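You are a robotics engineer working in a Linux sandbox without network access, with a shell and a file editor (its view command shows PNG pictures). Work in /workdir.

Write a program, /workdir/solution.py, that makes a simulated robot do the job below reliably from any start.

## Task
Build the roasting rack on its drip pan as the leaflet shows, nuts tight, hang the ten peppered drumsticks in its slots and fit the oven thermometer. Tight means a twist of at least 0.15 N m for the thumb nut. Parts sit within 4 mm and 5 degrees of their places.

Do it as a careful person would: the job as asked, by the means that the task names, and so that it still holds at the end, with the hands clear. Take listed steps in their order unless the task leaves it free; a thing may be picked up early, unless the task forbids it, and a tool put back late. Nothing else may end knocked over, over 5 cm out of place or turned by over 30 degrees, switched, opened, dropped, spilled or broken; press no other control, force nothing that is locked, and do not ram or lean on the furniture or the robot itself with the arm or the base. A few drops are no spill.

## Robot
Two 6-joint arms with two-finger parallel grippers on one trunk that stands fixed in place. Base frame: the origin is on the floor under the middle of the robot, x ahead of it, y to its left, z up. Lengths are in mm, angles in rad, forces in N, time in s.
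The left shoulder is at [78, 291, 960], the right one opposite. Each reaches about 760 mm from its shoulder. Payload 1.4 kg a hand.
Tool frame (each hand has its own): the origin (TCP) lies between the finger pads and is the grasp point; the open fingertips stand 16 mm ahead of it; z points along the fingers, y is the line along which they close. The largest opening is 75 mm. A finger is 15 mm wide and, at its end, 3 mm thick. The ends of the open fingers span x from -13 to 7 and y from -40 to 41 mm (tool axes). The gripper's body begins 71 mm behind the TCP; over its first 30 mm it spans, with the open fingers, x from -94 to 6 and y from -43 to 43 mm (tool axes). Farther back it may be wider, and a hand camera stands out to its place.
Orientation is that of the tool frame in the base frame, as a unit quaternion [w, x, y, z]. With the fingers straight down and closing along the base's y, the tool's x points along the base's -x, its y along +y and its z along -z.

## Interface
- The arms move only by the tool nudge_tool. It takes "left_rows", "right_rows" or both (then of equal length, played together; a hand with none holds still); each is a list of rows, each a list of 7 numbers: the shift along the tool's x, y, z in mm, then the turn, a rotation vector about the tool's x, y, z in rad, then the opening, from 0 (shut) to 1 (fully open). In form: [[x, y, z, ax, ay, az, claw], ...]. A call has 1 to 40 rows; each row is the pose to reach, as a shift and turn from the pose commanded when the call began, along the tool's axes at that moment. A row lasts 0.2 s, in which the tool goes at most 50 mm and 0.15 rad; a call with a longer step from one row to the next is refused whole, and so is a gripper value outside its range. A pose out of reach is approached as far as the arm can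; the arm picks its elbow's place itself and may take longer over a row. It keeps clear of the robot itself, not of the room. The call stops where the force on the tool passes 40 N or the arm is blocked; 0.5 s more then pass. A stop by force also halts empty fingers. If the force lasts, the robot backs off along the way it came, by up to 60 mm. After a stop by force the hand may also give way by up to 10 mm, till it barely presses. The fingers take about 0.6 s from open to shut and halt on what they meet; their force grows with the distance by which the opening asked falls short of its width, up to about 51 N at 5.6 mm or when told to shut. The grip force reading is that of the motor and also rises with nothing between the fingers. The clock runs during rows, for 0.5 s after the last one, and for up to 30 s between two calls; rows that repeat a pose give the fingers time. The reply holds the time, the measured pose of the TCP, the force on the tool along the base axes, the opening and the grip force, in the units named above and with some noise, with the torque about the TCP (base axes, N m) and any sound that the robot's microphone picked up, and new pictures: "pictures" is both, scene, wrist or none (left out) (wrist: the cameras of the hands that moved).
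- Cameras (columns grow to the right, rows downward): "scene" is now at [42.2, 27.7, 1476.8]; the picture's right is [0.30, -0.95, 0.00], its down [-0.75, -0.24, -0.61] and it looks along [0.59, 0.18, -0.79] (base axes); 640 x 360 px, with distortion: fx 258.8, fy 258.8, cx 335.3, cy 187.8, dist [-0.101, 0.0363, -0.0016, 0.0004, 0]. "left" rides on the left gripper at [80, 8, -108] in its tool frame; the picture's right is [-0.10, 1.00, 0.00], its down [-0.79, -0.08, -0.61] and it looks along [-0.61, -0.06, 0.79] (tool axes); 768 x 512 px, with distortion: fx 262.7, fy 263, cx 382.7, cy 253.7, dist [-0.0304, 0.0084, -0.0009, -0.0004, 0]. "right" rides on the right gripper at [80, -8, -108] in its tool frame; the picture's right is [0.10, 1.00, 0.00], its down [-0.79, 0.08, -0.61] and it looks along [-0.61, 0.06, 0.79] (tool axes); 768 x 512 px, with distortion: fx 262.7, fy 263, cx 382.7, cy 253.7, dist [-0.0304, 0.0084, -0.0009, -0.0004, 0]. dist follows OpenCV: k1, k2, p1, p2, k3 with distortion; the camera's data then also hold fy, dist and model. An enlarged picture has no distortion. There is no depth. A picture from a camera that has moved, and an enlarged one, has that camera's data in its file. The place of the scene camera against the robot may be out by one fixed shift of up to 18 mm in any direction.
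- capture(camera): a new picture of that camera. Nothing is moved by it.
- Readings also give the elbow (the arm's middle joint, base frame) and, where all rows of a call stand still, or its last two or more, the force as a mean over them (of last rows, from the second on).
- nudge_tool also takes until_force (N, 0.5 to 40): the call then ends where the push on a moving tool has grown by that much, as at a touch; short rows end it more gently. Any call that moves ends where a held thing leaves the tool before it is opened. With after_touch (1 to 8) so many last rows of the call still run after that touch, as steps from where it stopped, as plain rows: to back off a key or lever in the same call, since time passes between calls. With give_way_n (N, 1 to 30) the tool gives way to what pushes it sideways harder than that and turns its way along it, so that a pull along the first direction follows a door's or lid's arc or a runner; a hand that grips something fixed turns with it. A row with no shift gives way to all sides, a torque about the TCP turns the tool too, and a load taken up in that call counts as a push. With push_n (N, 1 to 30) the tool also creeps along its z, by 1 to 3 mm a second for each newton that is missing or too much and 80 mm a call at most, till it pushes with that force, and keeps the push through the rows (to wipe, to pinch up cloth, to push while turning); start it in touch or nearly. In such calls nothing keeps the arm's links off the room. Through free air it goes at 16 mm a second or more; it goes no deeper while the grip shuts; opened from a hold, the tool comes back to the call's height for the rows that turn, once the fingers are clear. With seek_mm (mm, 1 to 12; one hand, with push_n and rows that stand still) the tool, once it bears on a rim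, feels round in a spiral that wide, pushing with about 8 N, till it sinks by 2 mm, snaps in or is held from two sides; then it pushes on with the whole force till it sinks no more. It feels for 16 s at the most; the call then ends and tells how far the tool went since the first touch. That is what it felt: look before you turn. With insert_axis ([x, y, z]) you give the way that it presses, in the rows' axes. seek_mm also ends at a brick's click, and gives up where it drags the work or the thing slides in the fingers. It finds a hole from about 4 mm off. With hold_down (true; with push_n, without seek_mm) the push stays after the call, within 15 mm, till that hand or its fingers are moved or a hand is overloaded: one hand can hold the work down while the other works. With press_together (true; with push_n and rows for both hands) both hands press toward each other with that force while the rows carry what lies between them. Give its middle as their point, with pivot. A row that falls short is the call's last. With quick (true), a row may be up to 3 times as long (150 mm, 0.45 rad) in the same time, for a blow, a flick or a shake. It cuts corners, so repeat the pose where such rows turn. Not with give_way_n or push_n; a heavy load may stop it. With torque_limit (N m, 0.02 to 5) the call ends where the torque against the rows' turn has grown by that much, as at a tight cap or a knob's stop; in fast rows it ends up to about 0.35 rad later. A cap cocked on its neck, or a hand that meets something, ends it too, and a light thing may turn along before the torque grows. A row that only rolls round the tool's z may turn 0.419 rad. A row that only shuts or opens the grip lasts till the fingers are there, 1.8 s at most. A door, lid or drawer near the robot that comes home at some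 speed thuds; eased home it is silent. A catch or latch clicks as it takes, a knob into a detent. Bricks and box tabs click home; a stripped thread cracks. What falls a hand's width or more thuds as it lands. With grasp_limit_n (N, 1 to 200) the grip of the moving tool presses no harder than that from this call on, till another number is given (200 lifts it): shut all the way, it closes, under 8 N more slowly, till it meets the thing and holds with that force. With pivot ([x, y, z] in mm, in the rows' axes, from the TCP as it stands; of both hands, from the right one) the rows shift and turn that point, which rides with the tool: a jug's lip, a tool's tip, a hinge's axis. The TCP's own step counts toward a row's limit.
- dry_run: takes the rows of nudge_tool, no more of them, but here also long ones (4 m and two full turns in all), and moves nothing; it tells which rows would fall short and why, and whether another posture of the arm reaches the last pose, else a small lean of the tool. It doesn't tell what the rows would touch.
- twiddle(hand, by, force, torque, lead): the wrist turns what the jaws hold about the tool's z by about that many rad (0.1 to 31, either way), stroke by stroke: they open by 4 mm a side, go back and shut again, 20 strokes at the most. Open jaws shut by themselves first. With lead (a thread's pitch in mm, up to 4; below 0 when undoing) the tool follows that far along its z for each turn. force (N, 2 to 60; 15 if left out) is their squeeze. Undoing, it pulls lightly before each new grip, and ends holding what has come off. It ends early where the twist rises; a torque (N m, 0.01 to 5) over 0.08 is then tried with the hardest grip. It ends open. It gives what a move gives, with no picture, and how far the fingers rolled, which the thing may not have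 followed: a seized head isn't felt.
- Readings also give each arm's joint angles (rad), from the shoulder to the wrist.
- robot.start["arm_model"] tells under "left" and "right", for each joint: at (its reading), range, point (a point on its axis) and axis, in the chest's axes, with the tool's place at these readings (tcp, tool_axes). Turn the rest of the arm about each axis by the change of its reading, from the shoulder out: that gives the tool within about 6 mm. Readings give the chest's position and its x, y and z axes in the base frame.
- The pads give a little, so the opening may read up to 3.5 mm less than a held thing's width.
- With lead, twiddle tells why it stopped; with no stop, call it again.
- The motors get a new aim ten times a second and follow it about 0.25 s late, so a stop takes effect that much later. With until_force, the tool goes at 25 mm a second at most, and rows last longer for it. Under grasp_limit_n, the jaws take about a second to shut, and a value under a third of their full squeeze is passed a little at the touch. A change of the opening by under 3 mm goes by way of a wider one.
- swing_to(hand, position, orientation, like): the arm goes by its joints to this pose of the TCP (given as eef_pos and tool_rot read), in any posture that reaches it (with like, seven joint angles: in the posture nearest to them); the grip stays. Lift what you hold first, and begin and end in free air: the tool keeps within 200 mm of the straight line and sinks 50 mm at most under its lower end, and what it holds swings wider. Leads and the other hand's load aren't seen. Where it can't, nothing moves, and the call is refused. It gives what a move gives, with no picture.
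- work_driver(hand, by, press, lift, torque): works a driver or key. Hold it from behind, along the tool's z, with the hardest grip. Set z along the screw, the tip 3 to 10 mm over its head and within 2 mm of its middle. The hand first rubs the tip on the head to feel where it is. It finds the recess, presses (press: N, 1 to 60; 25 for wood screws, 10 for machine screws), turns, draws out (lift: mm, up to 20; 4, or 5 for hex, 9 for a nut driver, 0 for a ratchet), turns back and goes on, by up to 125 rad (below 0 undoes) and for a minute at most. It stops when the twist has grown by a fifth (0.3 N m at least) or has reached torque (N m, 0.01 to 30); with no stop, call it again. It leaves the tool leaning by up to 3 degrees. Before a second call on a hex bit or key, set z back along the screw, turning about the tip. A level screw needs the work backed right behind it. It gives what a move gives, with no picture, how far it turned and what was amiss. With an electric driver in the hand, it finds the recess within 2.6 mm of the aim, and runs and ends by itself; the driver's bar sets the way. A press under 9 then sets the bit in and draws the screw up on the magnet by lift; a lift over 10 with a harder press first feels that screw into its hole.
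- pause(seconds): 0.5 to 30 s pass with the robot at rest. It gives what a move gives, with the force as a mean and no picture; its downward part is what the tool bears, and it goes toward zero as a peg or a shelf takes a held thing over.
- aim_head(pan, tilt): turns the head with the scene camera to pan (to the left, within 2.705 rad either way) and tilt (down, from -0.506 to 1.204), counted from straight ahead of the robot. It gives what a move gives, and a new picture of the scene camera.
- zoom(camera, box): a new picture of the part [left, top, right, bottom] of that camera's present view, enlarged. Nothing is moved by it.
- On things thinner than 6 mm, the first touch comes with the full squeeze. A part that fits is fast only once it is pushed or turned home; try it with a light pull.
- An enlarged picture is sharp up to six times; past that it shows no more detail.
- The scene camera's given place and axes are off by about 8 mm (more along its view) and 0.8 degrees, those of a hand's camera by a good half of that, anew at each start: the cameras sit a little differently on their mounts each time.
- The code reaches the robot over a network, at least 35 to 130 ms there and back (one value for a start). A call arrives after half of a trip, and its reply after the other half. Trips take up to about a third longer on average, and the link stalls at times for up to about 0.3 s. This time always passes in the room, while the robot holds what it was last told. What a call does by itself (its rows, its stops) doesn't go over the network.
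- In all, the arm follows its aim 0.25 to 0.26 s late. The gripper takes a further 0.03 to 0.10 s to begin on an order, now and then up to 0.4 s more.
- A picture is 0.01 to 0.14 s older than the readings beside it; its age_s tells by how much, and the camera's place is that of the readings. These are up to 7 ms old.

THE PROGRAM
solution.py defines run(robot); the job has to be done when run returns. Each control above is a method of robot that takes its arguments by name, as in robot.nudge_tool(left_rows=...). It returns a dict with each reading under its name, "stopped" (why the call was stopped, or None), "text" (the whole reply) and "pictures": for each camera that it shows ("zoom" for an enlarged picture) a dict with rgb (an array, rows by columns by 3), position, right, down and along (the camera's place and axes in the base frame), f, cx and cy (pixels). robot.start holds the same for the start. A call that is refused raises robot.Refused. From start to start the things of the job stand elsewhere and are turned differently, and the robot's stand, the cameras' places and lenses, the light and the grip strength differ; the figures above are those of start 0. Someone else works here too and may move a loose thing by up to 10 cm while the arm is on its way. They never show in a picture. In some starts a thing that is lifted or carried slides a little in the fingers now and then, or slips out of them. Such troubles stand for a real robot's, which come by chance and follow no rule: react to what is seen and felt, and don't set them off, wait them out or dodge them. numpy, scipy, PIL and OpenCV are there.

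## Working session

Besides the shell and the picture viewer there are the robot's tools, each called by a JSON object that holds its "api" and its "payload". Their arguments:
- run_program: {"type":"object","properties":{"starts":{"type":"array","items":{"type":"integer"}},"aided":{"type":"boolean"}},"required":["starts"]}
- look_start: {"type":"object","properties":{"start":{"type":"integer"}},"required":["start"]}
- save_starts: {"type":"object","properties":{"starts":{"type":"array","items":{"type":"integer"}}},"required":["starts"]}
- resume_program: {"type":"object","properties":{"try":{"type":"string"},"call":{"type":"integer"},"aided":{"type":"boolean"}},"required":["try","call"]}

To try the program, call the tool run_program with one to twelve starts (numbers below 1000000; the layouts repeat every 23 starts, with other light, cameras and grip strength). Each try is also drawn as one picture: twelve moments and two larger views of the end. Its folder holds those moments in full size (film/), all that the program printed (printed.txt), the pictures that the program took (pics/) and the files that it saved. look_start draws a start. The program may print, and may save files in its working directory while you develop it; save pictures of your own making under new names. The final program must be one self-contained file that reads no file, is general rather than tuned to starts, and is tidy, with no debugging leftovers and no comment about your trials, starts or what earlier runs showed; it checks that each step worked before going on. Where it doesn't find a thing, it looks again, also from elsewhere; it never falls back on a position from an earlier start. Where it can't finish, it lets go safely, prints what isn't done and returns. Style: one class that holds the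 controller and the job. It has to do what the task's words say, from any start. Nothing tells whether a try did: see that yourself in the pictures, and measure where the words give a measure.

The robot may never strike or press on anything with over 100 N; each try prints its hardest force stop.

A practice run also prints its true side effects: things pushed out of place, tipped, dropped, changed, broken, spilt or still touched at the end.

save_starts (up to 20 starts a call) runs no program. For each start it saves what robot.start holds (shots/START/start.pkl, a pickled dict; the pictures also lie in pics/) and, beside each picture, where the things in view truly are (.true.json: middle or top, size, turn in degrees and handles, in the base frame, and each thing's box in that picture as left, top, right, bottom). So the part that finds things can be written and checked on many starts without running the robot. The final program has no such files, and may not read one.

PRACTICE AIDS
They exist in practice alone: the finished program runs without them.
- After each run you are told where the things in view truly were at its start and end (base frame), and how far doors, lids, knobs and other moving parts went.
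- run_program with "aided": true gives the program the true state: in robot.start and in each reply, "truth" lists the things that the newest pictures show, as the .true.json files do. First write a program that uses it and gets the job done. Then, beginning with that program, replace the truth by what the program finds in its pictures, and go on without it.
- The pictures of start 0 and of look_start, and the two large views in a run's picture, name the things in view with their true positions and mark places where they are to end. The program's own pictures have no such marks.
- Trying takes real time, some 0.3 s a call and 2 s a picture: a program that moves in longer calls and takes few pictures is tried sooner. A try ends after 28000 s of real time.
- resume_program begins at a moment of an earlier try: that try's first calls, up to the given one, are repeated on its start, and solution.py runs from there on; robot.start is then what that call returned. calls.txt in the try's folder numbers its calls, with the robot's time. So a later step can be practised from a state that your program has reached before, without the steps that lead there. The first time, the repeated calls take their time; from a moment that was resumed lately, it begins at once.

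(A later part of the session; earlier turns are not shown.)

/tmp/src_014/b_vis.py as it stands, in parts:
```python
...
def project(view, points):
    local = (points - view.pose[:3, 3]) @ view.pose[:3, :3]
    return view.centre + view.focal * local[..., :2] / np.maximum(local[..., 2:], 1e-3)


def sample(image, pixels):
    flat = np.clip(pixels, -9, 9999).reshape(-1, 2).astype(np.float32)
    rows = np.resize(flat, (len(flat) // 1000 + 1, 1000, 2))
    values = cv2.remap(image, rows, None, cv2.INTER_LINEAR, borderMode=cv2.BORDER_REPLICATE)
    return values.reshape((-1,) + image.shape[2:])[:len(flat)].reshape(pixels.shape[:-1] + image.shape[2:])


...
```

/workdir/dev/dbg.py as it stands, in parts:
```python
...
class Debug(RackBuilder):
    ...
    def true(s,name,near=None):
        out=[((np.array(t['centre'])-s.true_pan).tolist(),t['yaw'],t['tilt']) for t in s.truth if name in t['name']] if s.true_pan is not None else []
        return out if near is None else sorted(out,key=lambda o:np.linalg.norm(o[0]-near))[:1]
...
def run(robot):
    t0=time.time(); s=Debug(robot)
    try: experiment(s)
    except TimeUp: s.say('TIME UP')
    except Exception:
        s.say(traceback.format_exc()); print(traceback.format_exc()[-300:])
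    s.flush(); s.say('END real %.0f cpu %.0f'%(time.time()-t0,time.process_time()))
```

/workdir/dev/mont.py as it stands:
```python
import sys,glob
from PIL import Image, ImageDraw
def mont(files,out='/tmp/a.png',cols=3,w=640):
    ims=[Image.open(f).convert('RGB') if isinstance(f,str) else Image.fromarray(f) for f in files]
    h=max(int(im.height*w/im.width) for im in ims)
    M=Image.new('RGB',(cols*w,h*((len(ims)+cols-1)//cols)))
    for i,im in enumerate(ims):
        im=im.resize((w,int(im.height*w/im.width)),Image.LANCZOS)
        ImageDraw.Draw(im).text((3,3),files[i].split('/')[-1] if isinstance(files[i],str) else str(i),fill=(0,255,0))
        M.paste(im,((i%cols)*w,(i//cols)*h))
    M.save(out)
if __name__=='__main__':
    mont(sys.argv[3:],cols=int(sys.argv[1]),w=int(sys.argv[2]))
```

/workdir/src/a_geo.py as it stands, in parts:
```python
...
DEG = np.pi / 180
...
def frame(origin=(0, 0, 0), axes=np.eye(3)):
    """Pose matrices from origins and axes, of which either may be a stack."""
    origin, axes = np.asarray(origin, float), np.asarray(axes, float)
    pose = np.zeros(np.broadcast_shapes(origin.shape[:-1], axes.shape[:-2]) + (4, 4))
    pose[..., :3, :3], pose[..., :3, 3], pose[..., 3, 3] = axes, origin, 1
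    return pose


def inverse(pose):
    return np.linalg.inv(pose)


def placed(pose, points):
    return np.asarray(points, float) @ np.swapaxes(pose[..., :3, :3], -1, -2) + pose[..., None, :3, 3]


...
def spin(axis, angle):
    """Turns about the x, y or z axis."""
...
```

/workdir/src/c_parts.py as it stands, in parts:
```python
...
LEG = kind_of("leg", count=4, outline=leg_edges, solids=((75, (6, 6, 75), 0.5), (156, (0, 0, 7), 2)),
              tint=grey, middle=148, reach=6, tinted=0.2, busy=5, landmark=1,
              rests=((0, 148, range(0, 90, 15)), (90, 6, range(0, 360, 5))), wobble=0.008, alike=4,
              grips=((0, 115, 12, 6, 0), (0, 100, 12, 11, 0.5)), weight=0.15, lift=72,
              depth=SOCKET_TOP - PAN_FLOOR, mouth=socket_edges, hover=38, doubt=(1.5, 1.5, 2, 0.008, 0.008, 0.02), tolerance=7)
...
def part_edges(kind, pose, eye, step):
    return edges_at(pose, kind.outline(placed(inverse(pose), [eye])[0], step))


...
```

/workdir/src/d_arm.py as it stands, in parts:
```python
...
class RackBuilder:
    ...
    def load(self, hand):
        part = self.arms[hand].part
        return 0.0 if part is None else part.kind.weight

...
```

```bash
cd /workdir/dev; cat ed.py mk.py dbg.py x9.py load.py
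```

```text
def sub(f,a,b,cnt=1):
    f='/workdir/src/'+f if '/' not in f else f
    s=open(f).read(); assert a in s,(f,a); open(f,'w').write(s.replace(a,b) if cnt==0 else s.replace(a,b,cnt))
def swap(f,start,end,new):
    f='/workdir/src/'+f if '/' not in f else f
    s=open(f).read(); i=s.index(start); j=s.index(end,i+1) if end else len(s); open(f,'w').write(s[:i]+new+s[j:])
import sys,glob
src=''.join(open(f).read() for f in sorted(glob.glob('/workdir/src/[a-y]_*.py')))
if len(sys.argv)==1: out=src+open('/workdir/src/z_run.py').read()
else:
    st=[open(f).read() for p in sys.argv[2:] for f in glob.glob('/workdir/runs/'+p)]
    out=src+'RESUME=%r\n'%st+open('/workdir/dev/dbg.py').read()+open('/workdir/dev/'+sys.argv[1]).read()
compile(out,'solution.py','exec'); open('/workdir/solution.py','w').write(out)
import time; print(time.strftime('%H:%M'),len(out.split('\n')),'lines')

import pickle, base64, zlib, time, traceback, os
np.set_printoptions(precision=1,suppress=True,linewidth=170)
LAY={0: [440, 495, 635, -286], 1: [440, 395, 609, -346], 2: [440, 495, 635, -196], 3: [440, 395, 619, -311], 4: [440, 445, 530, -255], 5: [490, 495, 289, -444], 6: [390, 395, 541, -346], 7: [390, 495, 269, -222], 8: [490, 395, 669, -457], 9: [490, 395, 657, -372], 10: [490, 345, 781, -470], 11: [490, 345, 324, -424], 12: [490, 295, 326, -383], 13: [490, 395, 496, -505], 14: [440, 345, 269, -382], 15: [490, 295, 571, -380], 16: [490, 345, 766, -437], 17: [490, 395, 683, -329], 18: [390, 445, 606, -130], 19: [490, 345, 670, -356]}
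LAST=['']
def _logged(f):
    def g(*a,**k):
        r=f(*a,**k); LAST[0]='%d %.2f'%(r.hits,r.share); return r
    return g
fit_edges=_logged(fit_edges); refit=_logged(refit)
class TimeUp(BaseException): pass
class Debug(RackBuilder):
    cap=1e9; keeping=True
    def layout(s):
        k=np.array([v for nm in('plate','therm') for v in ([t['centre'] for t in s.truth if nm in t['name']]+[[np.nan]*3])[0][:2]])
        n=min(LAY,key=lambda n:np.nansum(np.abs(k-LAY[n]))); return n if np.nansum(np.abs(k-LAY[n]))<6 else -1
    def __init__(s,robot):
        s.n=0; s.t=0; s.tag=''; s.pending=[]; s.logf=open('log.txt','w'); os.makedirs('v',exist_ok=True); s.truth={}; s.true_pan=None
        if robot.start['t']<1:
            RackBuilder.__init__(s,robot)
            for t in s.truth:
                if 'plate' in t['name']: s.true_pan=np.array([t['centre'][0],t['centre'][1]-365,0])
        s.robot=robot; s.troubles=(Trouble,robot.Refused)
        for st in RESUME:
            st=pickle.loads(zlib.decompress(base64.b64decode(st)))
            if all(np.linalg.norm(st['arms'][h].read[:3,3]-robot.start[h+'_eef_pos'])<1.5 for h in HANDS) and abs(st['t']-robot.start['t'])<60:
                s.__dict__.update(st); s.note(robot.start); s.say('resumed at',s.n)
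                for p in s.parts: p.kind=globals()[p.kind.upper()]
                break
        else:
            assert not RESUME or robot.start['t']<1,'no state'
    def say(s,*a):
        print('[%d %.0fs]'%(s.n,s.t),*a,file=s.logf,flush=True)
    def note(s,r):
        s.t=r.get('t',s.t)
        if r.get('truth'): s.truth=r['truth']
        return RackBuilder.note(s,r)
    def call(s,control,**k):
        s.flush()
        if s.t>s.cap: raise TimeUp
        try: r=RackBuilder.call(s,control,**k)
        except s.robot.Refused as e: s.say('  REFUSED',control,str(e)[:200]); raise
        s.n+=1
        extra=[l[:230] for l in r['text'].split('\n') if l and not l.startswith(('t:','left_','right_','chest','head','left joints allow','right joints allow','picture','Picture'))]
        if control not in('capture','zoom','aim_head') and (r.get('stopped') or extra): s.say('  !',control,extra or r.get('stopped'))
        return r
    def keep(s,v,cam):
        if s.keeping: s.pending.append((v,cam,s.n,s.tag))
        return v
    def flush(s):
        for v,cam,n,tag in s.pending:
            d=dict(png=cv2.imencode('.jpg',v.image[...,::-1],[1,95])[1],focal=v.focal,centre=v.centre,pose=v.pose,cam=cam,tag=tag,t=s.t,gains=s.gains[cam],mask=None if v.mask is None else cv2.imencode('.png',v.mask)[1])
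            if cam in HANDS: a=s.arms[cam]; d.update(tool=s.tool(cam),width=a.width,hold=None if a.part is None else (a.part.kind.name,inverse(s.tool(cam))@s.held(cam)))
            d['parts']=[(p.kind.name,p.pose) for p in s.parts if p.pose is not None]; d['extra']=getattr(v,'extra',[])
            pickle.dump(d,open('v/%04d.pkl'%n,'wb'))
        s.pending=[]
    def mark(s,kind,pose):
        if s.pending: s.pending[-1][0].extra=getattr(s.pending[-1][0],'extra',[])+[(kind.name,pose)]
    def picture(s,c): return s.keep(RackBuilder.picture(s,c),c)
    def enlarged(s,c,*a,**k): return s.keep(RackBuilder.enlarged(s,c,*a,**k),c)
    def panorama(s,*a,**k): return s.keep(RackBuilder.panorama(s,*a,**k),'scene')
    def desc(s,k,p): return '%s t%.0f y%.0f'%(middle_of(k,p).round(1),np.arccos(np.clip(p[2,2],-1,1))/DEG,np.arctan2(p[1,2],p[0,2])/DEG)
    def hl(s,T): return 'h%d l%d r%d'%(heading_of(T)/DEG,np.arctan2(-T[2,0],-T[2,2])/DEG,np.arcsin(T[2,1])/DEG)
    def overview(s,kinds):
        RackBuilder.overview(s,kinds)
        for k in kinds: s.say('stock',k.name,' '.join(s.desc(k,p.pose) for p in s.known(k)))
    def take_stock(s,view,kind,spots):
        m=s.missing(kind); RackBuilder.take_stock(s,view,kind,spots)
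        if m!=s.missing(kind) and view.image.shape[1]==768: s.say('  hand found',kind.name,s.desc(kind,s.parts[-1].pose))
    def balance(s,c,v): RackBuilder.balance(s,c,v); s.say('gains',c,(s.gains[c]*100).round())
    def move_pan(s,m): RackBuilder.move_pan(s,m); s.say('PAN',s.pan[:2,3],'%.2f'%(turn_of(s.pan[:3,:3])[2]/DEG))
    def aim_hand(s,p,*a):
        h=RackBuilder.aim_hand(s,p,*a); s.say('  aim_hand',np.round(p),h); return h
    def fit(s,kind,place):
        s.tag=kind.name; s.say('STEP',kind.name,place); RackBuilder.fit(s,kind,place)
    def pick_up(s,move):
        part=move.part
        s.say('PICK',move.hand,part.kind.name,s.desc(part.kind,part.pose),'at',move.height,'d%.0f'%np.linalg.norm(placed(part.pose,[move.height*UP])[0]-move.tool[:3,3]),s.hl(move.tool),'->',move.place[:3,3].round(),'t%d'%(np.arccos(np.clip(move.place[2,2],-1,1))/DEG),s.hl(move.end))
        r=RackBuilder.pick_up(s,move); s.rep(move.hand,'  picked %s'%r); return r
    def close_look(s,hand,part):
        r=RackBuilder.close_look(s,hand,part); s.say('  close',r,s.desc(part.kind,part.pose)); return r
    def check_hold(s,hand,*a,**k):
        h=inverse(s.tool(hand))@s.held(hand); v=RackBuilder.check_hold(s,hand,*a,**k); p=s.arms[hand].hold; d=difference(p,h); kind=s.arms[hand].part.kind
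        s.mark(kind,s.tool(hand)@p); s.say('  hold',LAST[0],d[:3],d[3:]/DEG,'w',s.arms[hand].width,'tilt %.1f'%(np.arccos(np.clip((s.tool(hand)@p)[2,2],-1,1))/DEG)); return v
    def plumb(s,hand,tool,a,b,*r,**k):
        A=s.arms[hand]; pt=np.r_[FINGERTIP,1] if A.part is None else A.hold[:,3]; p0=((s.tool(hand)-tool)@pt)[:3]
        RackBuilder.plumb(s,hand,tool,a,b,*r,**k)
        if b<a: s.say('  plumb %.0f>%.0f'%(a,b),'aim',(tool@pt)[:2],'from',p0,'to',((s.tool(hand)-tool)@pt)[:3],'F',A.force.round())
    def sight_mouth(s,hand,view,place):
        p=RackBuilder.sight_mouth(s,hand,view,place); s.say('  mouth',LAST[0],(p-place)[:3,3])
        if s.pending: s.pending[-1][0].extra=[('mouth '+s.arms[hand].part.kind.name,p)]
        return p
    def sight_site(s):
        m,v=RackBuilder.sight_site(s); s.say('  site',LAST[0],m[:2,3],'%.2f'%(turn_of(m[:3,:3])[2]/DEG)); return m,v
    def true(s,name,near=None):
        out=[((np.array(t['centre'])-s.true_pan).tolist(),t['yaw'],t['tilt']) for t in s.truth if name in t['name']] if s.true_pan is not None else []
        return out if near is None else sorted(out,key=lambda o:np.linalg.norm(o[0]-near))[:1]
    def sight_plate(s,hand,view):
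        pose=s.held(hand); r=RackBuilder.sight_plate(s,hand,view); p=s.held(hand); d=difference(p,pose); s.mark(PLATE,p)
        s.say('  plate',LAST[0],p[:3,3],(turn_of(p[:3,:3])/DEG*100).round()/100,'moved',d[:3],d[3:]/DEG,'top %.1f'%(r[:,2].max()-923)); return r
    def sight_fitted(s,part,camera,view):
        f=RackBuilder.sight_fitted(s,part,camera,view); s.mark(part.kind,f.pose); d=difference(f.pose,part.pose)
        s.say('  fitted',part.kind.name,camera,f.hits,'%.2f'%f.share,f.pose[:3,3],'off',d[:3],d[3:]/DEG,'TRUE',s.true(part.kind.name,part.pose[:3,3])); return f
    def learn_errors(s,hand,slopes,fit):
        T=s.tool(hand); RackBuilder.learn_errors(s,hand,slopes,fit); d=difference(s.tool(hand),T)
        s.say('  look',hand,fit.hits,'%.2f'%fit.share,d[:3],d[3:]/DEG)
    def look(s,hand,*a,**k):
        v=RackBuilder.look(s,hand,*a,**k)
        if not v.matched: s.say('  look',hand,'UNMATCHED')
        return v
    def settle(s,hand,goal,tol,tips=((0,0,10),),**k):
        n=s.n; RackBuilder.settle(s,hand,goal,tol,tips,**k)
        if tol and s.n-n>1: s.say('  settle',s.n-n,(placed(s.tool(hand),tips)-placed(goal,tips))[0])
    def recover(s):
        tb=traceback.format_exc().split('\n'); s.say('RECOVER',tb[-2],[l.split(', in ')[-1] for l in tb if ', in ' in l]); RackBuilder.recover(s)
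    def stroke_plan(s,nut):
        p=RackBuilder.stroke_plan(s,nut); s.say('  strokes',p.hand,'lean %d from %d span %d'%(p.lean/DEG,p.first/DEG,(p.first-p.last)/DEG)); return p
    def follow(s,hand,path,*a,**k):
        RackBuilder.follow(s,hand,path,*a,**k)
        if k.get('press'): s.say('    crank',len(path),placed(s.tool(hand),[FINGERTIP])[0],'F',s.arms[hand].force.round())
    def stroke(s,plan,nut,idle=None):
        s.rounds=[]; r=RackBuilder.stroke(s,plan,nut,idle); s.say('  stroke','idle' if idle is None else nut.tight,' | '.join(s.rounds[:-1])); return r
    def go_round(s,plan,nut,start,end,step,**k):
        aside=RackBuilder.go_round(s,plan,nut,start,end,step,**k); a=s.arms[plan.hand]
        s.rounds.append('T%d lag%.0f a%.1f w%.1f'%(a.torque[2]*100,(heading_of(s.tool(plan.hand))-end+np.pi)%(2*np.pi)/DEG-180,aside,a.width)); return aside
    def rep(s,hand,tag,goal=None):
        a=s.arms[hand]; T=s.tool(hand); d=None if goal is None else difference(T,goal)
        s.say(tag,hand,T[:3,3],*(() if goal is None else ('off',d[:3],d[3:]/DEG)),'F',a.force,'w',a.width)
    def checkpoint(s,name):
        s.call('pause',seconds=0.5)
        st={k:v for k,v in s.__dict__.items() if k not in('robot','logf','pending','truth','troubles','cap')}
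        for p in s.parts: p.kind=p.kind.name
        blob=pickle.dumps(st)
        for p in s.parts: p.kind=globals()[p.kind.upper()]
        open('cp_%s.txt'%name,'w').write(base64.b64encode(zlib.compress(blob)).decode()); s.say('CHECKPOINT',name,s.n)
    def steps(s,steps):
        for kind,place in steps:
            if not s.done(kind,place): s.insist(s.fit,kind,place)
def run(robot):
    t0=time.time(); s=Debug(robot)
    try: experiment(s)
    except TimeUp: s.say('TIME UP')
    except Exception:
        s.say(traceback.format_exc()); print(traceback.format_exc()[-300:])
    s.flush(); s.say('END real %.0f cpu %.0f'%(time.time()-t0,time.process_time()))
def phase(s,steps,cap,name):
    s.cap=cap
    try: s.steps(steps); s.checkpoint(name); return True
    except TimeUp: s.say('PHASE TIME UP',name)
    except s.troubles as e: s.say('PHASE FAILED',name,e)
    s.cap=s.t+100; RackBuilder.recover(s)
def experiment(s):
    global CRANK_RADIUS,CRANK_PUSH
    n=s.layout(); s.say('layout',n); s.cap=750
    CRANK_RADIUS,CRANK_PUSH={1:(8.5,6),9:(8.5,12),10:(8.5,6),4:(8.5,12),17:(6,12),12:(7.5,4)}.get(n,(7.5,8)); s.say('crank',CRANK_RADIUS,CRANK_PUSH)
    s.insist(s.get_ready); s.say('leaflet',s.leaflet[:2,3]); s.steps(STEPS[:5]); s.checkpoint('plate')
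    phase(s,[STEPS[k] for k in ((5,8,6,7) if n%2 else (8,5,7,6))],min(s.t+600,1050),'nuts')
    phase(s,STEPS[9:19],s.t+420,'hung'); s.say(s.true('drum'))
    phase(s,STEPS[19:],s.t+200,'all'); s.cap=s.t+60; s.inspect(); s.say(s.true('drum'),s.true('therm'))
import glob,pickle,sys,json,time
sys.path.insert(0,'/workdir/dev')
from mont import mont
_src=''.join(open(f).read() for f in sorted(glob.glob('/workdir/src/[a-y]_*.py')))
exec(compile(_src,'src','exec'))
np.set_printoptions(precision=2,suppress=True,linewidth=170)
def truth0(s):
    return json.load(open(f'/workdir/shots/{s}/pics/000_scene.true.json'))['things']
def dots(view,X,k=1,col=(0,255,0),im=None,r=6):
    im=cv2.resize(view.image,None,fx=k,fy=k,interpolation=cv2.INTER_CUBIC) if im is None else im
    for u in (project(view,np.asarray(X)[:,:3])+0.5)*k-0.5:
        if np.abs(u).max()<5000: cv2.circle(im,(int(round(u[0]*8)),int(round(u[1]*8))),r,col,-1,cv2.LINE_AA,3)
    return im
class Fake:
    def __init__(s,start): s.start=start; s.next=None
    def __getattr__(s,n):
        if n.startswith('__'): raise AttributeError(n)
        return lambda **k:s.next
def V(run,n):
    d=pickle.load(open(glob.glob(f'/workdir/runs/{run}/v/{n:04d}.pkl')[0],'rb')); im=np.ascontiguousarray(cv2.imdecode(d['png'],1)[...,::-1])
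    v=make_view(dict(rgb=im,f=d['focal'],cx=d['centre'][0],cy=d['centre'][1]),d['pose'],d.get('gains',1.0))
    v.__dict__.update({k:d[k] for k in d if k in('cam','tag','tool','width','t','hold','parts','extra','gains')}); v.n=n
    if d['mask'] is not None: v.mask=cv2.imdecode(d['mask'],0)
    return v
def VS(run,tag=None):
    out=[]
    for f in sorted(glob.glob(f'/workdir/runs/{run}/v/*.pkl')):
        d=pickle.load(open(f,'rb'))
        if tag is None or tag in d['tag']: out.append((int(f[-8:-4]),d['cam'],d['tag'],round(d['focal'])))
    return out
def CP(run,name):
    import base64,zlib
    b=RackBuilder.__new__(RackBuilder); b.__dict__.update(pickle.loads(zlib.decompress(base64.b64decode(open(glob.glob(f'/workdir/runs/{run}/cp_{name}.txt')[0]).read()))))
    for p in getattr(b,'parts',[]): p.kind=globals()[p.kind.upper()]
    return b
def label(v,im=None):
    im=(v.image if im is None else im).copy(); cv2.putText(im,'%d %s'%(v.n,v.tag),(30,22),0,0.7,(0,255,0),2); return im
def outline_on(v,kind,pose,im,col=(0,255,0),k=1):
    return dots(v,edges_at(pose,kind.outline(placed(inverse(pose),[v.pose[:3,3]])[0],2.5)),k,col,im,r=6)
def drawn(v):
    im=v.image.copy()
    for name,p in v.parts: outline_on(v,globals()[name.upper()],p,im)
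    if getattr(v,'hold',None): outline_on(v,globals()[v.hold[0].upper()],v.tool@v.hold[1],im,(0,255,255))
    for name,p in getattr(v,'extra',[]):
        if name.startswith('mouth'):
            k=globals()[name[6:].upper()]; m=shifted(p,k.depth*UP); dots(v,edges_at(m,k.mouth(placed(inverse(m),[v.pose[:3,3]])[0],1.5)),1,(255,0,255),im); continue
        outline_on(v,globals()[name.upper()],p,im,(255,0,255))
    return label(v,im)
```

```bash
cd /workdir/dev; cat mock.py t51.py t50.py t31.py; ls /workdir/runs | tail -30
```

```text
from load import *
def desc(p): return '%s t%d y%d'%(middle_of(p.kind,p.pose).round().astype(int),np.arccos(np.clip(p.pose[2,2],-1,1))/DEG,np.arctan2(p.pose[1,2],p.pose[0,2])/DEG)
def hl(T): return 'h%d l%d r%d'%(heading_of(T)/DEG,np.arctan2(-T[2,0],-T[2,2])/DEG,np.arcsin(T[2,1])/DEG)
PANS={0:(440,130),1:(440,30),2:(440,130),3:(440,30),4:(440,80),5:(490,130),6:(390,30),7:(390,130),8:(490,30),9:(490,30),10:(490,-20),11:(490,-20),12:(490,-70),13:(490,30),14:(440,-20),15:(490,-70),16:(490,-20),17:(490,30),18:(390,80),19:(490,-20)}
class MockRobot:
    class Refused(Exception): pass
    def __init__(s):
        s.start=pickle.load(open('/workdir/shots/0/start.pkl','rb')); s.t=0; s.n=0; s.w={h:75. for h in HANDS}; s.between={h:0 for h in HANDS}; s.seated=lambda:False
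        s.pose={h:frame(s.start[h+'_eef_pos'],Rotation.from_quat(np.roll(s.start[h+'_tool_rot'],-1)).as_matrix()) for h in HANDS}
    def reply(s):
        r=dict(t=s.t,stopped=None,text=''); s.n+=1
        for h in HANDS:
            r.update({h+'_eef_pos':s.pose[h][:3,3],h+'_tool_rot':np.roll(Rotation.from_matrix(s.pose[h][:3,:3]).as_quat(),1),h+'_gripper_width':s.w[h],h+'_ft_force':[0,0,0],h+'_wrist_torque':[0,0,0.5*(20<s.w[h]<25)]})
        return r
    def nudge_tool(s,**k):
        json.dumps(k)
        for h in HANDS:
            rows=k.get(h+'_rows')
            if rows:
                rows=np.array(rows); assert len(rows)<=40 and np.isfinite(rows).all()
                w=max(rows[-1,6]*75,s.between[h]); s.t+=0.2*len(rows)+0.6+0.8*(abs(w-s.w[h])>1)
                s.pose[h]=s.pose[h]@frame(rows[-1,:3],turn(rows[-1,3:6])); s.w[h]=w
        r=s.reply()
        if 'torque_limit' in k and s.seated(): r['stopped']='torque'
        return r
    def pause(s,seconds): s.t+=seconds; return s.reply()
    def swing_to(s,**k): json.dumps(k); return s.reply()
import load;  load.friction_play=lambda t:0*t; load.load_lead=lambda j,l:0*j
THERM={4:(176,-253,762,85,-100),6:(175,-354,762,90,59),0:(185.3,-417.4,753,162,179),1:(201.5,-374.4,761.8,89,4),2:(174.6,-346.4,767.9,65,-140),3:(145.2,-340.8,777.7,64,179),7:(-82.3,-356.9,772.8,73,0),11:(-195.3,-416.7,762,93,-156),12:(-151.3,-283.5,771.7,91,69),14:(-144,-364,777.7,64,-8),16:(302.4,-422.6,762,87,-17),18:(191.9,-188.4,761.9,92,137)}
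LEAF={0:(231,-28,8),1:(275,-4,-2.5),3:(231,-52,-1),5:(235,0,-4),6:(247,-60,3.5),7:(231,-28,-2.5),9:(267,-64,11),11:(267,0,-16),12:(223,-68,-1),14:(275,-36,-1),16:(243,-32,8),18:(207,4,2)}
def leaf(v): x,y,a=LEAF.get(v.n,(225,-30,0)); return frame((x,y,742),spin(2,a*DEG)@spin(1,-60*DEG))
load.find_leaflet=leaf
class Mock(RackBuilder):
    quiet=False
    def __init__(s,n,nuts=()):
        RackBuilder.__init__(s,MockRobot()); s.n=n; s.nuts=nuts; s.pics=0; s.picks={}
        for a in s.arms.values(): a.errors[18:24]=0
    def say(s,*a):
        if not s.quiet: print('   [%ds]'%s.robot.t,*a)
    def sight_site(s): s.pics+=1; return inverse(s.site)@frame((*PANS[s.n],0)),Record(error=np.eye(4),n=s.n)
    def balance(s,*a): pass
    def face(s,p): s.pics+=1; return Record(pose=frame((-400,0,1480)))
    def sight_mouth(s,h,v,p): s.pics+=1; return p
    def calibrate(s,h): pass
    def look(s,h,*a,**k): s.pics+=1
    def survey(s,p): s.pics+=2; return Record()
    def sight_plate(s,h,v): s.pics+=1; p=s.held(h); return placed(p,HOLES*np.sign(p[0,0]))
    def sight_fitted(s,part,c,v): s.pics+=1; return Record(share=1,pose=part.pose)
    def close_look(s,h,p,*a,**k): s.pics+=2; return True
    def check_hold(s,*a,**k): s.pics+=2; return Record(pose=s.camera(a[0]))
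    def tighten(s,nut,goal):
        t=s.robot.t; p=s.stroke_plan(nut)
        RackBuilder.tighten(s,nut,goal); s.say('   strokes',p.hand,'lean %d from %d span %d'%(p.lean/DEG,p.first/DEG,(p.first-p.last)/DEG),'%ds'%(s.robot.t-t))
    def recover(s):
        import traceback; s.say('RECOVER',traceback.format_exc().split('\n')[-2],[l.split(', in ')[-1] for l in traceback.format_exc().split('\n') if ', in ' in l]); RackBuilder.recover(s)
    def overview(s,kinds):
        def add(k,p): s.parts.append(Record(kind=k,pose=p,fitted=False,tight=False,allowance=0))
        if PLATE in kinds:
            add(PLATE,frame((0,365,764.5))); add(POST,frame((116,-367,750)))
            for x in(-35,30):
                for y in(-335,-400): add(LEG,frame((x,y,750)))
            for x in(-141,-65,-3,73,134):
                for k in(-1,1): add(DRUMSTICK,posed(DRUMSTICK,np.array([x,k*232,768.5]),spin(2,-k*np.pi/2)@spin(1,93*DEG)))
        if THERMOMETER in kinds and s.missing(THERMOMETER):
            t=[t for t in truth0(s.n) if 'therm' in t['name']][0]; A=spin(2,(t['yaw']+180)*DEG)@spin(1,t['tilt']*DEG)
            q=THERM.get(s.n)
            add(THERMOMETER,posed(THERMOMETER,np.array(q[:3]),spin(2,q[4]*DEG)@spin(1,q[3]*DEG)) if q else frame(np.array(t['centre'])-[*PANS[s.n],0]-40*A[:,2],A))
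        if NUT in kinds and s.missing(NUT):
            rs=np.random.default_rng(s.n); nuts=list(s.nuts)
            for p in pickle.load(open('/workdir/dev/nuts.pkl','rb')).get(s.n,[]) if not nuts else (): add(NUT,p)
            while s.missing(NUT):
                x,y,t,yaw=nuts.pop() if nuts else (rs.uniform(-190,200),rs.uniform(-500,-295),rs.choice([0,0,90,90,180]),rs.uniform(0,360))
                g=750 if abs(x)<170 and abs(y)<440 else 740
                if s.nuts or distances(np.array([[x,y,g+10.]]),s.boxes(skip=('ground',)))[0]>25: add(NUT,posed(NUT,np.array([x,y,g+{0:10,180:5,90:12}[t]]),spin(2,yaw*DEG)@spin(1,t*DEG)))
    def pick_up(s,move):
        s.robot.between[move.hand]=move.width-1; part=move.part; s.picks[part.kind.name]=s.picks.get(part.kind.name,0)+1
        if part.kind.name in SHOW: s.say('pick',move.hand,part.kind.name,desc(part),'at',move.height,hl(move.tool),'->',(move.place[:3,3]).round(),'t%d'%(np.arccos(move.place[2,2])/DEG),hl(move.end))
        return RackBuilder.pick_up(s,move)
    def draw_back(s,h): s.robot.between[h]=23 if s.parts and any(p.kind is NUT and p.fitted and not p.tight for p in s.parts) else 0; RackBuilder.draw_back(s,h)
    def stroke(s,plan,*a): s.robot.between[plan.hand]=23; return RackBuilder.stroke(s,plan,*a)
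    def spin_down(s,h,*a): s.robot.between[h]=0; RackBuilder.spin_down(s,h,*a); s.say('   crank',hl(s.tool(h)))
SHOW=('nut','drumstick','thermometer')
NUTS={1:[(82,-337,0,0),(136,-315,0,0),(-19,-474,0,0),(-85,-493,0,0)],5:[(-141,-326,0,0),(68,-303,0,0),(-57,-443,0,0),(206,-374,180,0)],7:[(183,-331,0,0),(90,-476,0,0),(-20,-486,0,0),(-181,-415,90,180)],
      10:[(-42,-491,0,0),(-176,-448,0,0),(190,-420,0,0),(85,-395,0,0)],16:[(79,-320,0,0),(-129,-481,0,0),(64,-458,0,0),(-2,-399,0,0)],18:[(132,-307,0,0),(134,-444,0,0),(-121,-408,0,0),(0,-445,0,0)]}
if __name__=='__main__':
  for n in map(int,sys.argv[1:]):
    t=time.time(); b=Mock(n,NUTS.get(n,())); print(n,PANS[n])
    b.work()
    print('   sim %ds calls %d pics %d cpu %ds'%(b.robot.t,b.robot.n,b.pics,time.time()-t),b.picks,flush=True)
from load import *
vs=pickle.load(open('/tmp/legholds.pkl','rb'))
def foot_turn(view, hold, thr=3.5):
    edges = part_edges(LEG, hold, view.pose[:3, 3], 0.6)
    foot = edges[(np.abs(placed(inverse(hold), edges[:, :3])[:, 2]) < 0.1) & (np.abs(edges[:, 4]) > 0.7) & (np.abs(edges[:, 1]-hold[1,3]) < 4), :3]
    turns = frame((0, 0, 8), spin(1, np.arange(-0.13, 0.1, 0.002))) @ frame((0, 0, -8))
    pixels = project(view, placed(turns, foot))
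    colours = sample(view.soft, pixels).mean(1)
    steps = np.linalg.norm(2*(colours[9:-3] - colours[3:-9])-(colours[12:]-colours[:-12]), axis=1)
    return turns[6:-6],steps,pixels[6:-6]
tiles=[]
for v in vs:
    near=Record(**{**vars(v),'pose':inverse(v.tool)@v.pose,'mask':None}); hold=v.hold[1]
    T,steps,px=foot_turn(near,hold)
    u=px[62].mean(0); k=2
    M=np.array([[k,0,40-k*u[0]],[0,k,64-k*u[1]]]); im=cv2.warpAffine((255*(v.image/255.)**0.6).astype(np.uint8),M,(128,128),flags=cv2.INTER_CUBIC); im[:,80:]=0
    ys=px.mean(1)[:,1]*k+M[1,2]
    cv2.polylines(im,[np.c_[82+np.minimum(steps*4,45),ys].astype(np.int32)],False,(0,255,0)); cv2.line(im,(82+16,0),(82+16,128),(255,0,0),1)
    cv2.putText(im,'%s:%d'%(v.run[-2:],v.n),(2,124),0,0.4,(0,255,255),1); tiles.append(im)
while len(tiles)%10: tiles.append(tiles[0]*0)
cv2.imwrite('/tmp/a.png',np.vstack([np.hstack(tiles[i:i+10]) for i in range(0,len(tiles),10)])[...,::-1])
from load import *
import re
def hold_views(name,runs):
    out=[]
    for run in runs:
        for l in open(f'/workdir/runs/{run}/log.txt'):
            m=re.match(r'\[(\d+) \d+s\]   hold',l)
            if m:
                n=int(m.group(1))
                try: v=V(run,n)
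                except Exception: continue
                if v.hold and v.hold[0]==name: v.run=run; out.append(v)
    return out
RUNS=['017_start%d'%s for s in (23,24,27,28,30,31,32,33,35,39,40,41)]
if __name__=='__main__':
    vs=hold_views('leg',RUNS); print(len(vs)); pickle.dump(vs,open('/tmp/legholds.pkl','wb'))
    tiles=[]
    for v in vs[::1][:80]:
        p=v.tool@v.hold[1]; im=v.image.copy(); 
        u=project(v,placed(p,[[0,0,6]]))[0]; k=3
        M=np.array([[k,0,64-k*u[0]],[0,k,64-k*u[1]]]); im=cv2.warpAffine((255*(im/255.)**0.6).astype(np.uint8),M,(128,128),flags=cv2.INTER_CUBIC)
        e=project(v,edges_at(p,LEG.outline(placed(inverse(p),[v.pose[:3,3]])[0],2.5))[:,:3])@M[:,:2].T+M[:,2]
        for q in e: cv2.circle(im,(int(q[0]),int(q[1])),1,(0,255,0),-1)
        cv2.putText(im,'%s:%d'%(v.run[-2:],v.n),(2,124),0,0.4,(0,255,255),1); tiles.append(im)
    while len(tiles)%10: tiles.append(tiles[0]*0)
    cv2.imwrite('/tmp/a.png',np.vstack([np.hstack(tiles[i:i+10]) for i in range(0,len(tiles),10)])[...,::-1])
    print([round(v.focal) for v in vs[:20]])
from load import *
run=sys.argv[1]; ims=[]
for a in sys.argv[3:]:
    if ':' in a: run,a=a.split(':')
    im=drawn(V(run,int(a))); k=min(640/im.shape[1],427/im.shape[0]); im=cv2.resize(im,None,fx=k,fy=k,interpolation=cv2.INTER_AREA)
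    ims.append(cv2.copyMakeBorder(im,0,427,0,640,0)[:427,:640])
c=int(sys.argv[2])
while len(ims)%c: ims.append(ims[0]*0)
cv2.imwrite('/tmp/a.png',np.vstack([np.hstack(ims[i:i+c]) for i in range(0,len(ims),c)])[...,::-1])
014_start23
014_start24
014_start26
014_start28
014_start29
014_start30
014_start32
014_start34
014_start35
014_start37
014_start39
014_start41
015_start1
015_start2
015_start3
016_start1
016_start2
016_start3
017_start23
017_start24
017_start27
017_start28
017_start30
017_start31
017_start32
017_start33
017_start35
017_start39
017_start40
017_start41
```

```bash
cd /workdir; python -c "
import json
t=json.load(open('shots/0/pics/000_scene.true.json'))
print(t.keys())
for k in t['things']: print(k['name'], k.get('centre'), [x for x in k if x not in ('name','centre')])
" | cut -c1-150; grep -h "  ! " runs/017_start33/log.txt | cut -c1-330 | sort | uniq | head -8; grep -h "  ! " runs/017_*/log.txt | sed 's/^\[[^]]*\]//' | sed 's/[0-9.-]\+/N/g' | cut -c1-200 | sort | uniq -c | sort -rn | head
```

```text
dict_keys(['time_s', 'things'])
rack leg [405.0, -205.0, 833.0] ['size', 'yaw', 'tilt', 'foot_top_z', 'box']
rack leg [405.0, -270.0, 833.0] ['size', 'yaw', 'tilt', 'foot_top_z', 'box']
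rack leg [470.0, -205.0, 833.0] ['size', 'yaw', 'tilt', 'foot_top_z', 'box']
rack leg [470.0, -270.0, 833.0] ['size', 'yaw', 'tilt', 'foot_top_z', 'box']
slotted plate [440.0, 495.0, 777.0] ['size', 'yaw', 'tilt', 'foot_top_z', 'box']
chicken drumstick [298.0, 331.0, 766.0] ['size', 'yaw', 'tilt', 'foot_top_z', 'box']
chicken drumstick [373.0, 331.0, 766.0] ['size', 'yaw', 'tilt', 'foot_top_z', 'box']
chicken drumstick [438.0, 331.0, 766.0] ['size', 'yaw', 'tilt', 'foot_top_z', 'box']
chicken drumstick [512.0, 331.0, 766.0] ['size', 'yaw', 'tilt', 'foot_top_z']
chicken drumstick [575.0, 331.0, 766.0] ['size', 'yaw', 'tilt', 'foot_top_z']
chicken drumstick [300.0, -71.0, 766.0] ['size', 'yaw', 'tilt', 'foot_top_z', 'box']
chicken drumstick [374.0, -71.0, 766.0] ['size', 'yaw', 'tilt', 'foot_top_z', 'box']
chicken drumstick [437.0, -71.0, 766.0] ['size', 'yaw', 'tilt', 'foot_top_z', 'box']
chicken drumstick [512.0, -71.0, 766.0] ['size', 'yaw', 'tilt', 'foot_top_z', 'box']
chicken drumstick [575.0, -71.0, 766.0] ['size', 'yaw', 'tilt', 'foot_top_z', 'box']
oven thermometer [635.0, -286.0, 784.0] ['size', 'yaw', 'tilt', 'foot_top_z', 'box']
[512 936s]   ! nudge_tool ['heard: thud']
[537 973s]   ! nudge_tool ["right hand out of reach, approached as far as the arm can: row 9 (row 9: the arm would meet the robot's body; short by 2.0 mm and 0.14 rad)"]
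[542 980s]   ! nudge_tool ["right hand out of reach, approached as far as the arm can: row 4 (row 4: the arm would meet the robot's body; short by 2.0 mm and 0.087 rad)"]
[544 982s]   ! nudge_tool ["right hand out of reach, approached as far as the arm can: row 1 (row 1: the arm would meet the robot's body; short by 3.0 mm and 0.105 rad)"]
[546 983s]   ! nudge_tool ["right hand out of reach, approached as far as the arm can: row 1 (row 1: the arm would meet the robot's body; short by 3.0 mm and 0.122 rad)"]
[548 985s]   ! nudge_tool ["right hand out of reach, approached as far as the arm can: row 1 (row 1: the arm would meet the robot's body; short by 3.0 mm and 0.105 rad)"]
[665 1220s]   ! nudge_tool ['left hand out of reach, approached as far as the arm can: row 5 (row 5: joint 4 at its end (1 is at the shoulder); short by 5.0 mm and 0.0 rad)']
      5    ! nudge_tool ["right hand out of reach, approached as far as the arm can: row N (row N: the arm would meet the robot's body; short by N mm and N rad)"]
      2    ! nudge_tool ['left hand out of reach, approached as far as the arm can: row N (row N: joint N at its end (N is at the shoulder); short by N mm and N rad)']
      2    ! nudge_tool ['heard: thud']
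```

```bash
cd /workdir/dev; export OMP_NUM_THREADS=1; ls /workdir/runs/017_start31 | head -20; ls /workdir/runs/017_start31/pics | head -8; ls /workdir/runs/017_start31/pics | wc -l; cat > t52.py <<'E'
from load import *
vs=pickle.load(open('/tmp/legholds.pkl','rb'))
def scan(view, hold):
    edges = part_edges(LEG, hold, view.pose[:3, 3], 0.6)
    foot = edges[(np.abs(placed(inverse(hold), edges[:, :3])[:, 2]) < 0.1) & (np.abs(edges[:, 4]) > 0.7) & (np.abs(edges[:, 1]-hold[1,3]) < 4), :3]
    ang=np.arange(-0.13, 0.1, 0.002)
    turns = frame((0, 0, 8), spin(1, ang)) @ frame((0, 0, -8))
    colours = sample(view.soft, project(view, placed(turns, foot))).mean(1)
    steps = np.linalg.norm(2*(colours[9:-3] - colours[3:-9])-(colours[12:]-colours[:-12]), axis=1)
    first=np.argmax(steps>5.5); k=first+np.argmax(steps[first:first+6])
    return ang[6+k],steps[k],steps[:max(1,first-8)].max()
out=[]
for v in vs:
    near=Record(**{**vars(v),'pose':inverse(v.tool)@v.pose,'mask':None}); hold=v.hold[1]
    a,s,b=scan(near,hold); out.append('%s:%d %.1f(%.0f,%.1f)'%(v.run[-2:],v.n,a/DEG,s,b))
print(' | '.join(out))
E
python t52.py
```

```text
calls.txt
film
film.png
log.txt
pics
printed.txt
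solution.py
v
000_left.json
000_left.png
000_right.json
000_right.png
000_scene.json
000_scene.png
006_scene.json
006_scene.png
286
23:54 -1.4(68,1.6) | 23:79 -0.6(10,3.2) | 23:100 -1.1(18,1.0) | 23:124 -0.7(10,3.1) | 23:148 -0.6(15,2.4) | 24:50 -0.7(16,1.2) | 24:72 -0.2(14,3.1) | 24:97 -0.6(15,1.5) | 24:120 -0.7(13,2.1) | 24:148 -0.7(18,1.6) | 27:53 -0.6(21,2.5) | 27:75 -1.7(15,1.5) | 27:110 -0.7(22,4.6) | 27:132 -0.6(19,1.5) | 27:156 -0.7(15,3.6) | 28:57 -0.7(16,3.5) | 28:79 -0.9(17,0.8) | 28:103 -1.6(6,2.9) | 28:125 0.0(14,1.7) | 28:129 -0.7(13,1.4) | 28:152 -1.6(40,0.9) | 28:191 -5.4(6,2.2) | 28:215 -0.7(22,4.5) | 30:55 -4.2(114,1.9) | 30:85 -5.0(16,1.9) | 30:121 -5.4(81,0.6) | 30:152 -3.7(106,2.4) | 30:189 -0.7(19,3.3) | 30:212 -2.5(9,1.8) | 30:252 -0.2(8,2.9) | 30:277 -0.7(12,3.2) | 31:51 -0.7(40,2.5) | 31:74 -0.6(14,2.2) | 31:107 -0.9(21,2.1) | 31:141 0.0(13,2.4) | 31:175 4.8(9,3.0) | 31:209 -0.2(8,1.8) | 31:234 -0.8(6,1.9) | 31:256 -0.7(44,2.2) | 32:50 -0.6(70,3.6) | 32:72 -3.0(20,1.7) | 32:103 -0.6(20,1.5) | 32:130 -6.4(1,0.2) | 32:171 -6.8(1,1.3) | 32:209 -6.2(1,1.1) | 32:242 -6.8(1,1.1) | 32:277 -6.4(2,1.1) | 32:310 -6.2(1,0.8) | 32:344 -6.4(1,0.3) | 33:56 -0.6(19,1.1) | 33:61 -0.7(43,2.4) | 33:84 -0.8(45,1.5) | 33:110 -0.7(12,1.1) | 33:142 -0.7(10,1.4) | 33:165 -0.7(46,2.6) | 35:52 -0.7(112,2.2) | 35:77 -0.7(18,1.5) | 35:123 -0.7(79,3.8) | 35:150 -0.7(71,4.5) | 39:53 -0.1(72,2.7) | 39:76 -0.6(88,0.8) | 39:101 -0.7(9,1.5) | 39:123 -0.7(10,1.6) | 39:146 -0.7(50,3.2) | 40:53 -0.7(22,1.7) | 40:75 -0.2(21,3.8) | 40:100 -0.6(99,1.9) | 40:143 -0.2(12,1.5) | 40:164 -0.7(21,2.1) | 41:89 -0.7(33,2.2) | 41:113 -0.7(39,2.2) | 41:137 -0.7(97,2.9) | 41:165 -0.6(21,2.7)
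```

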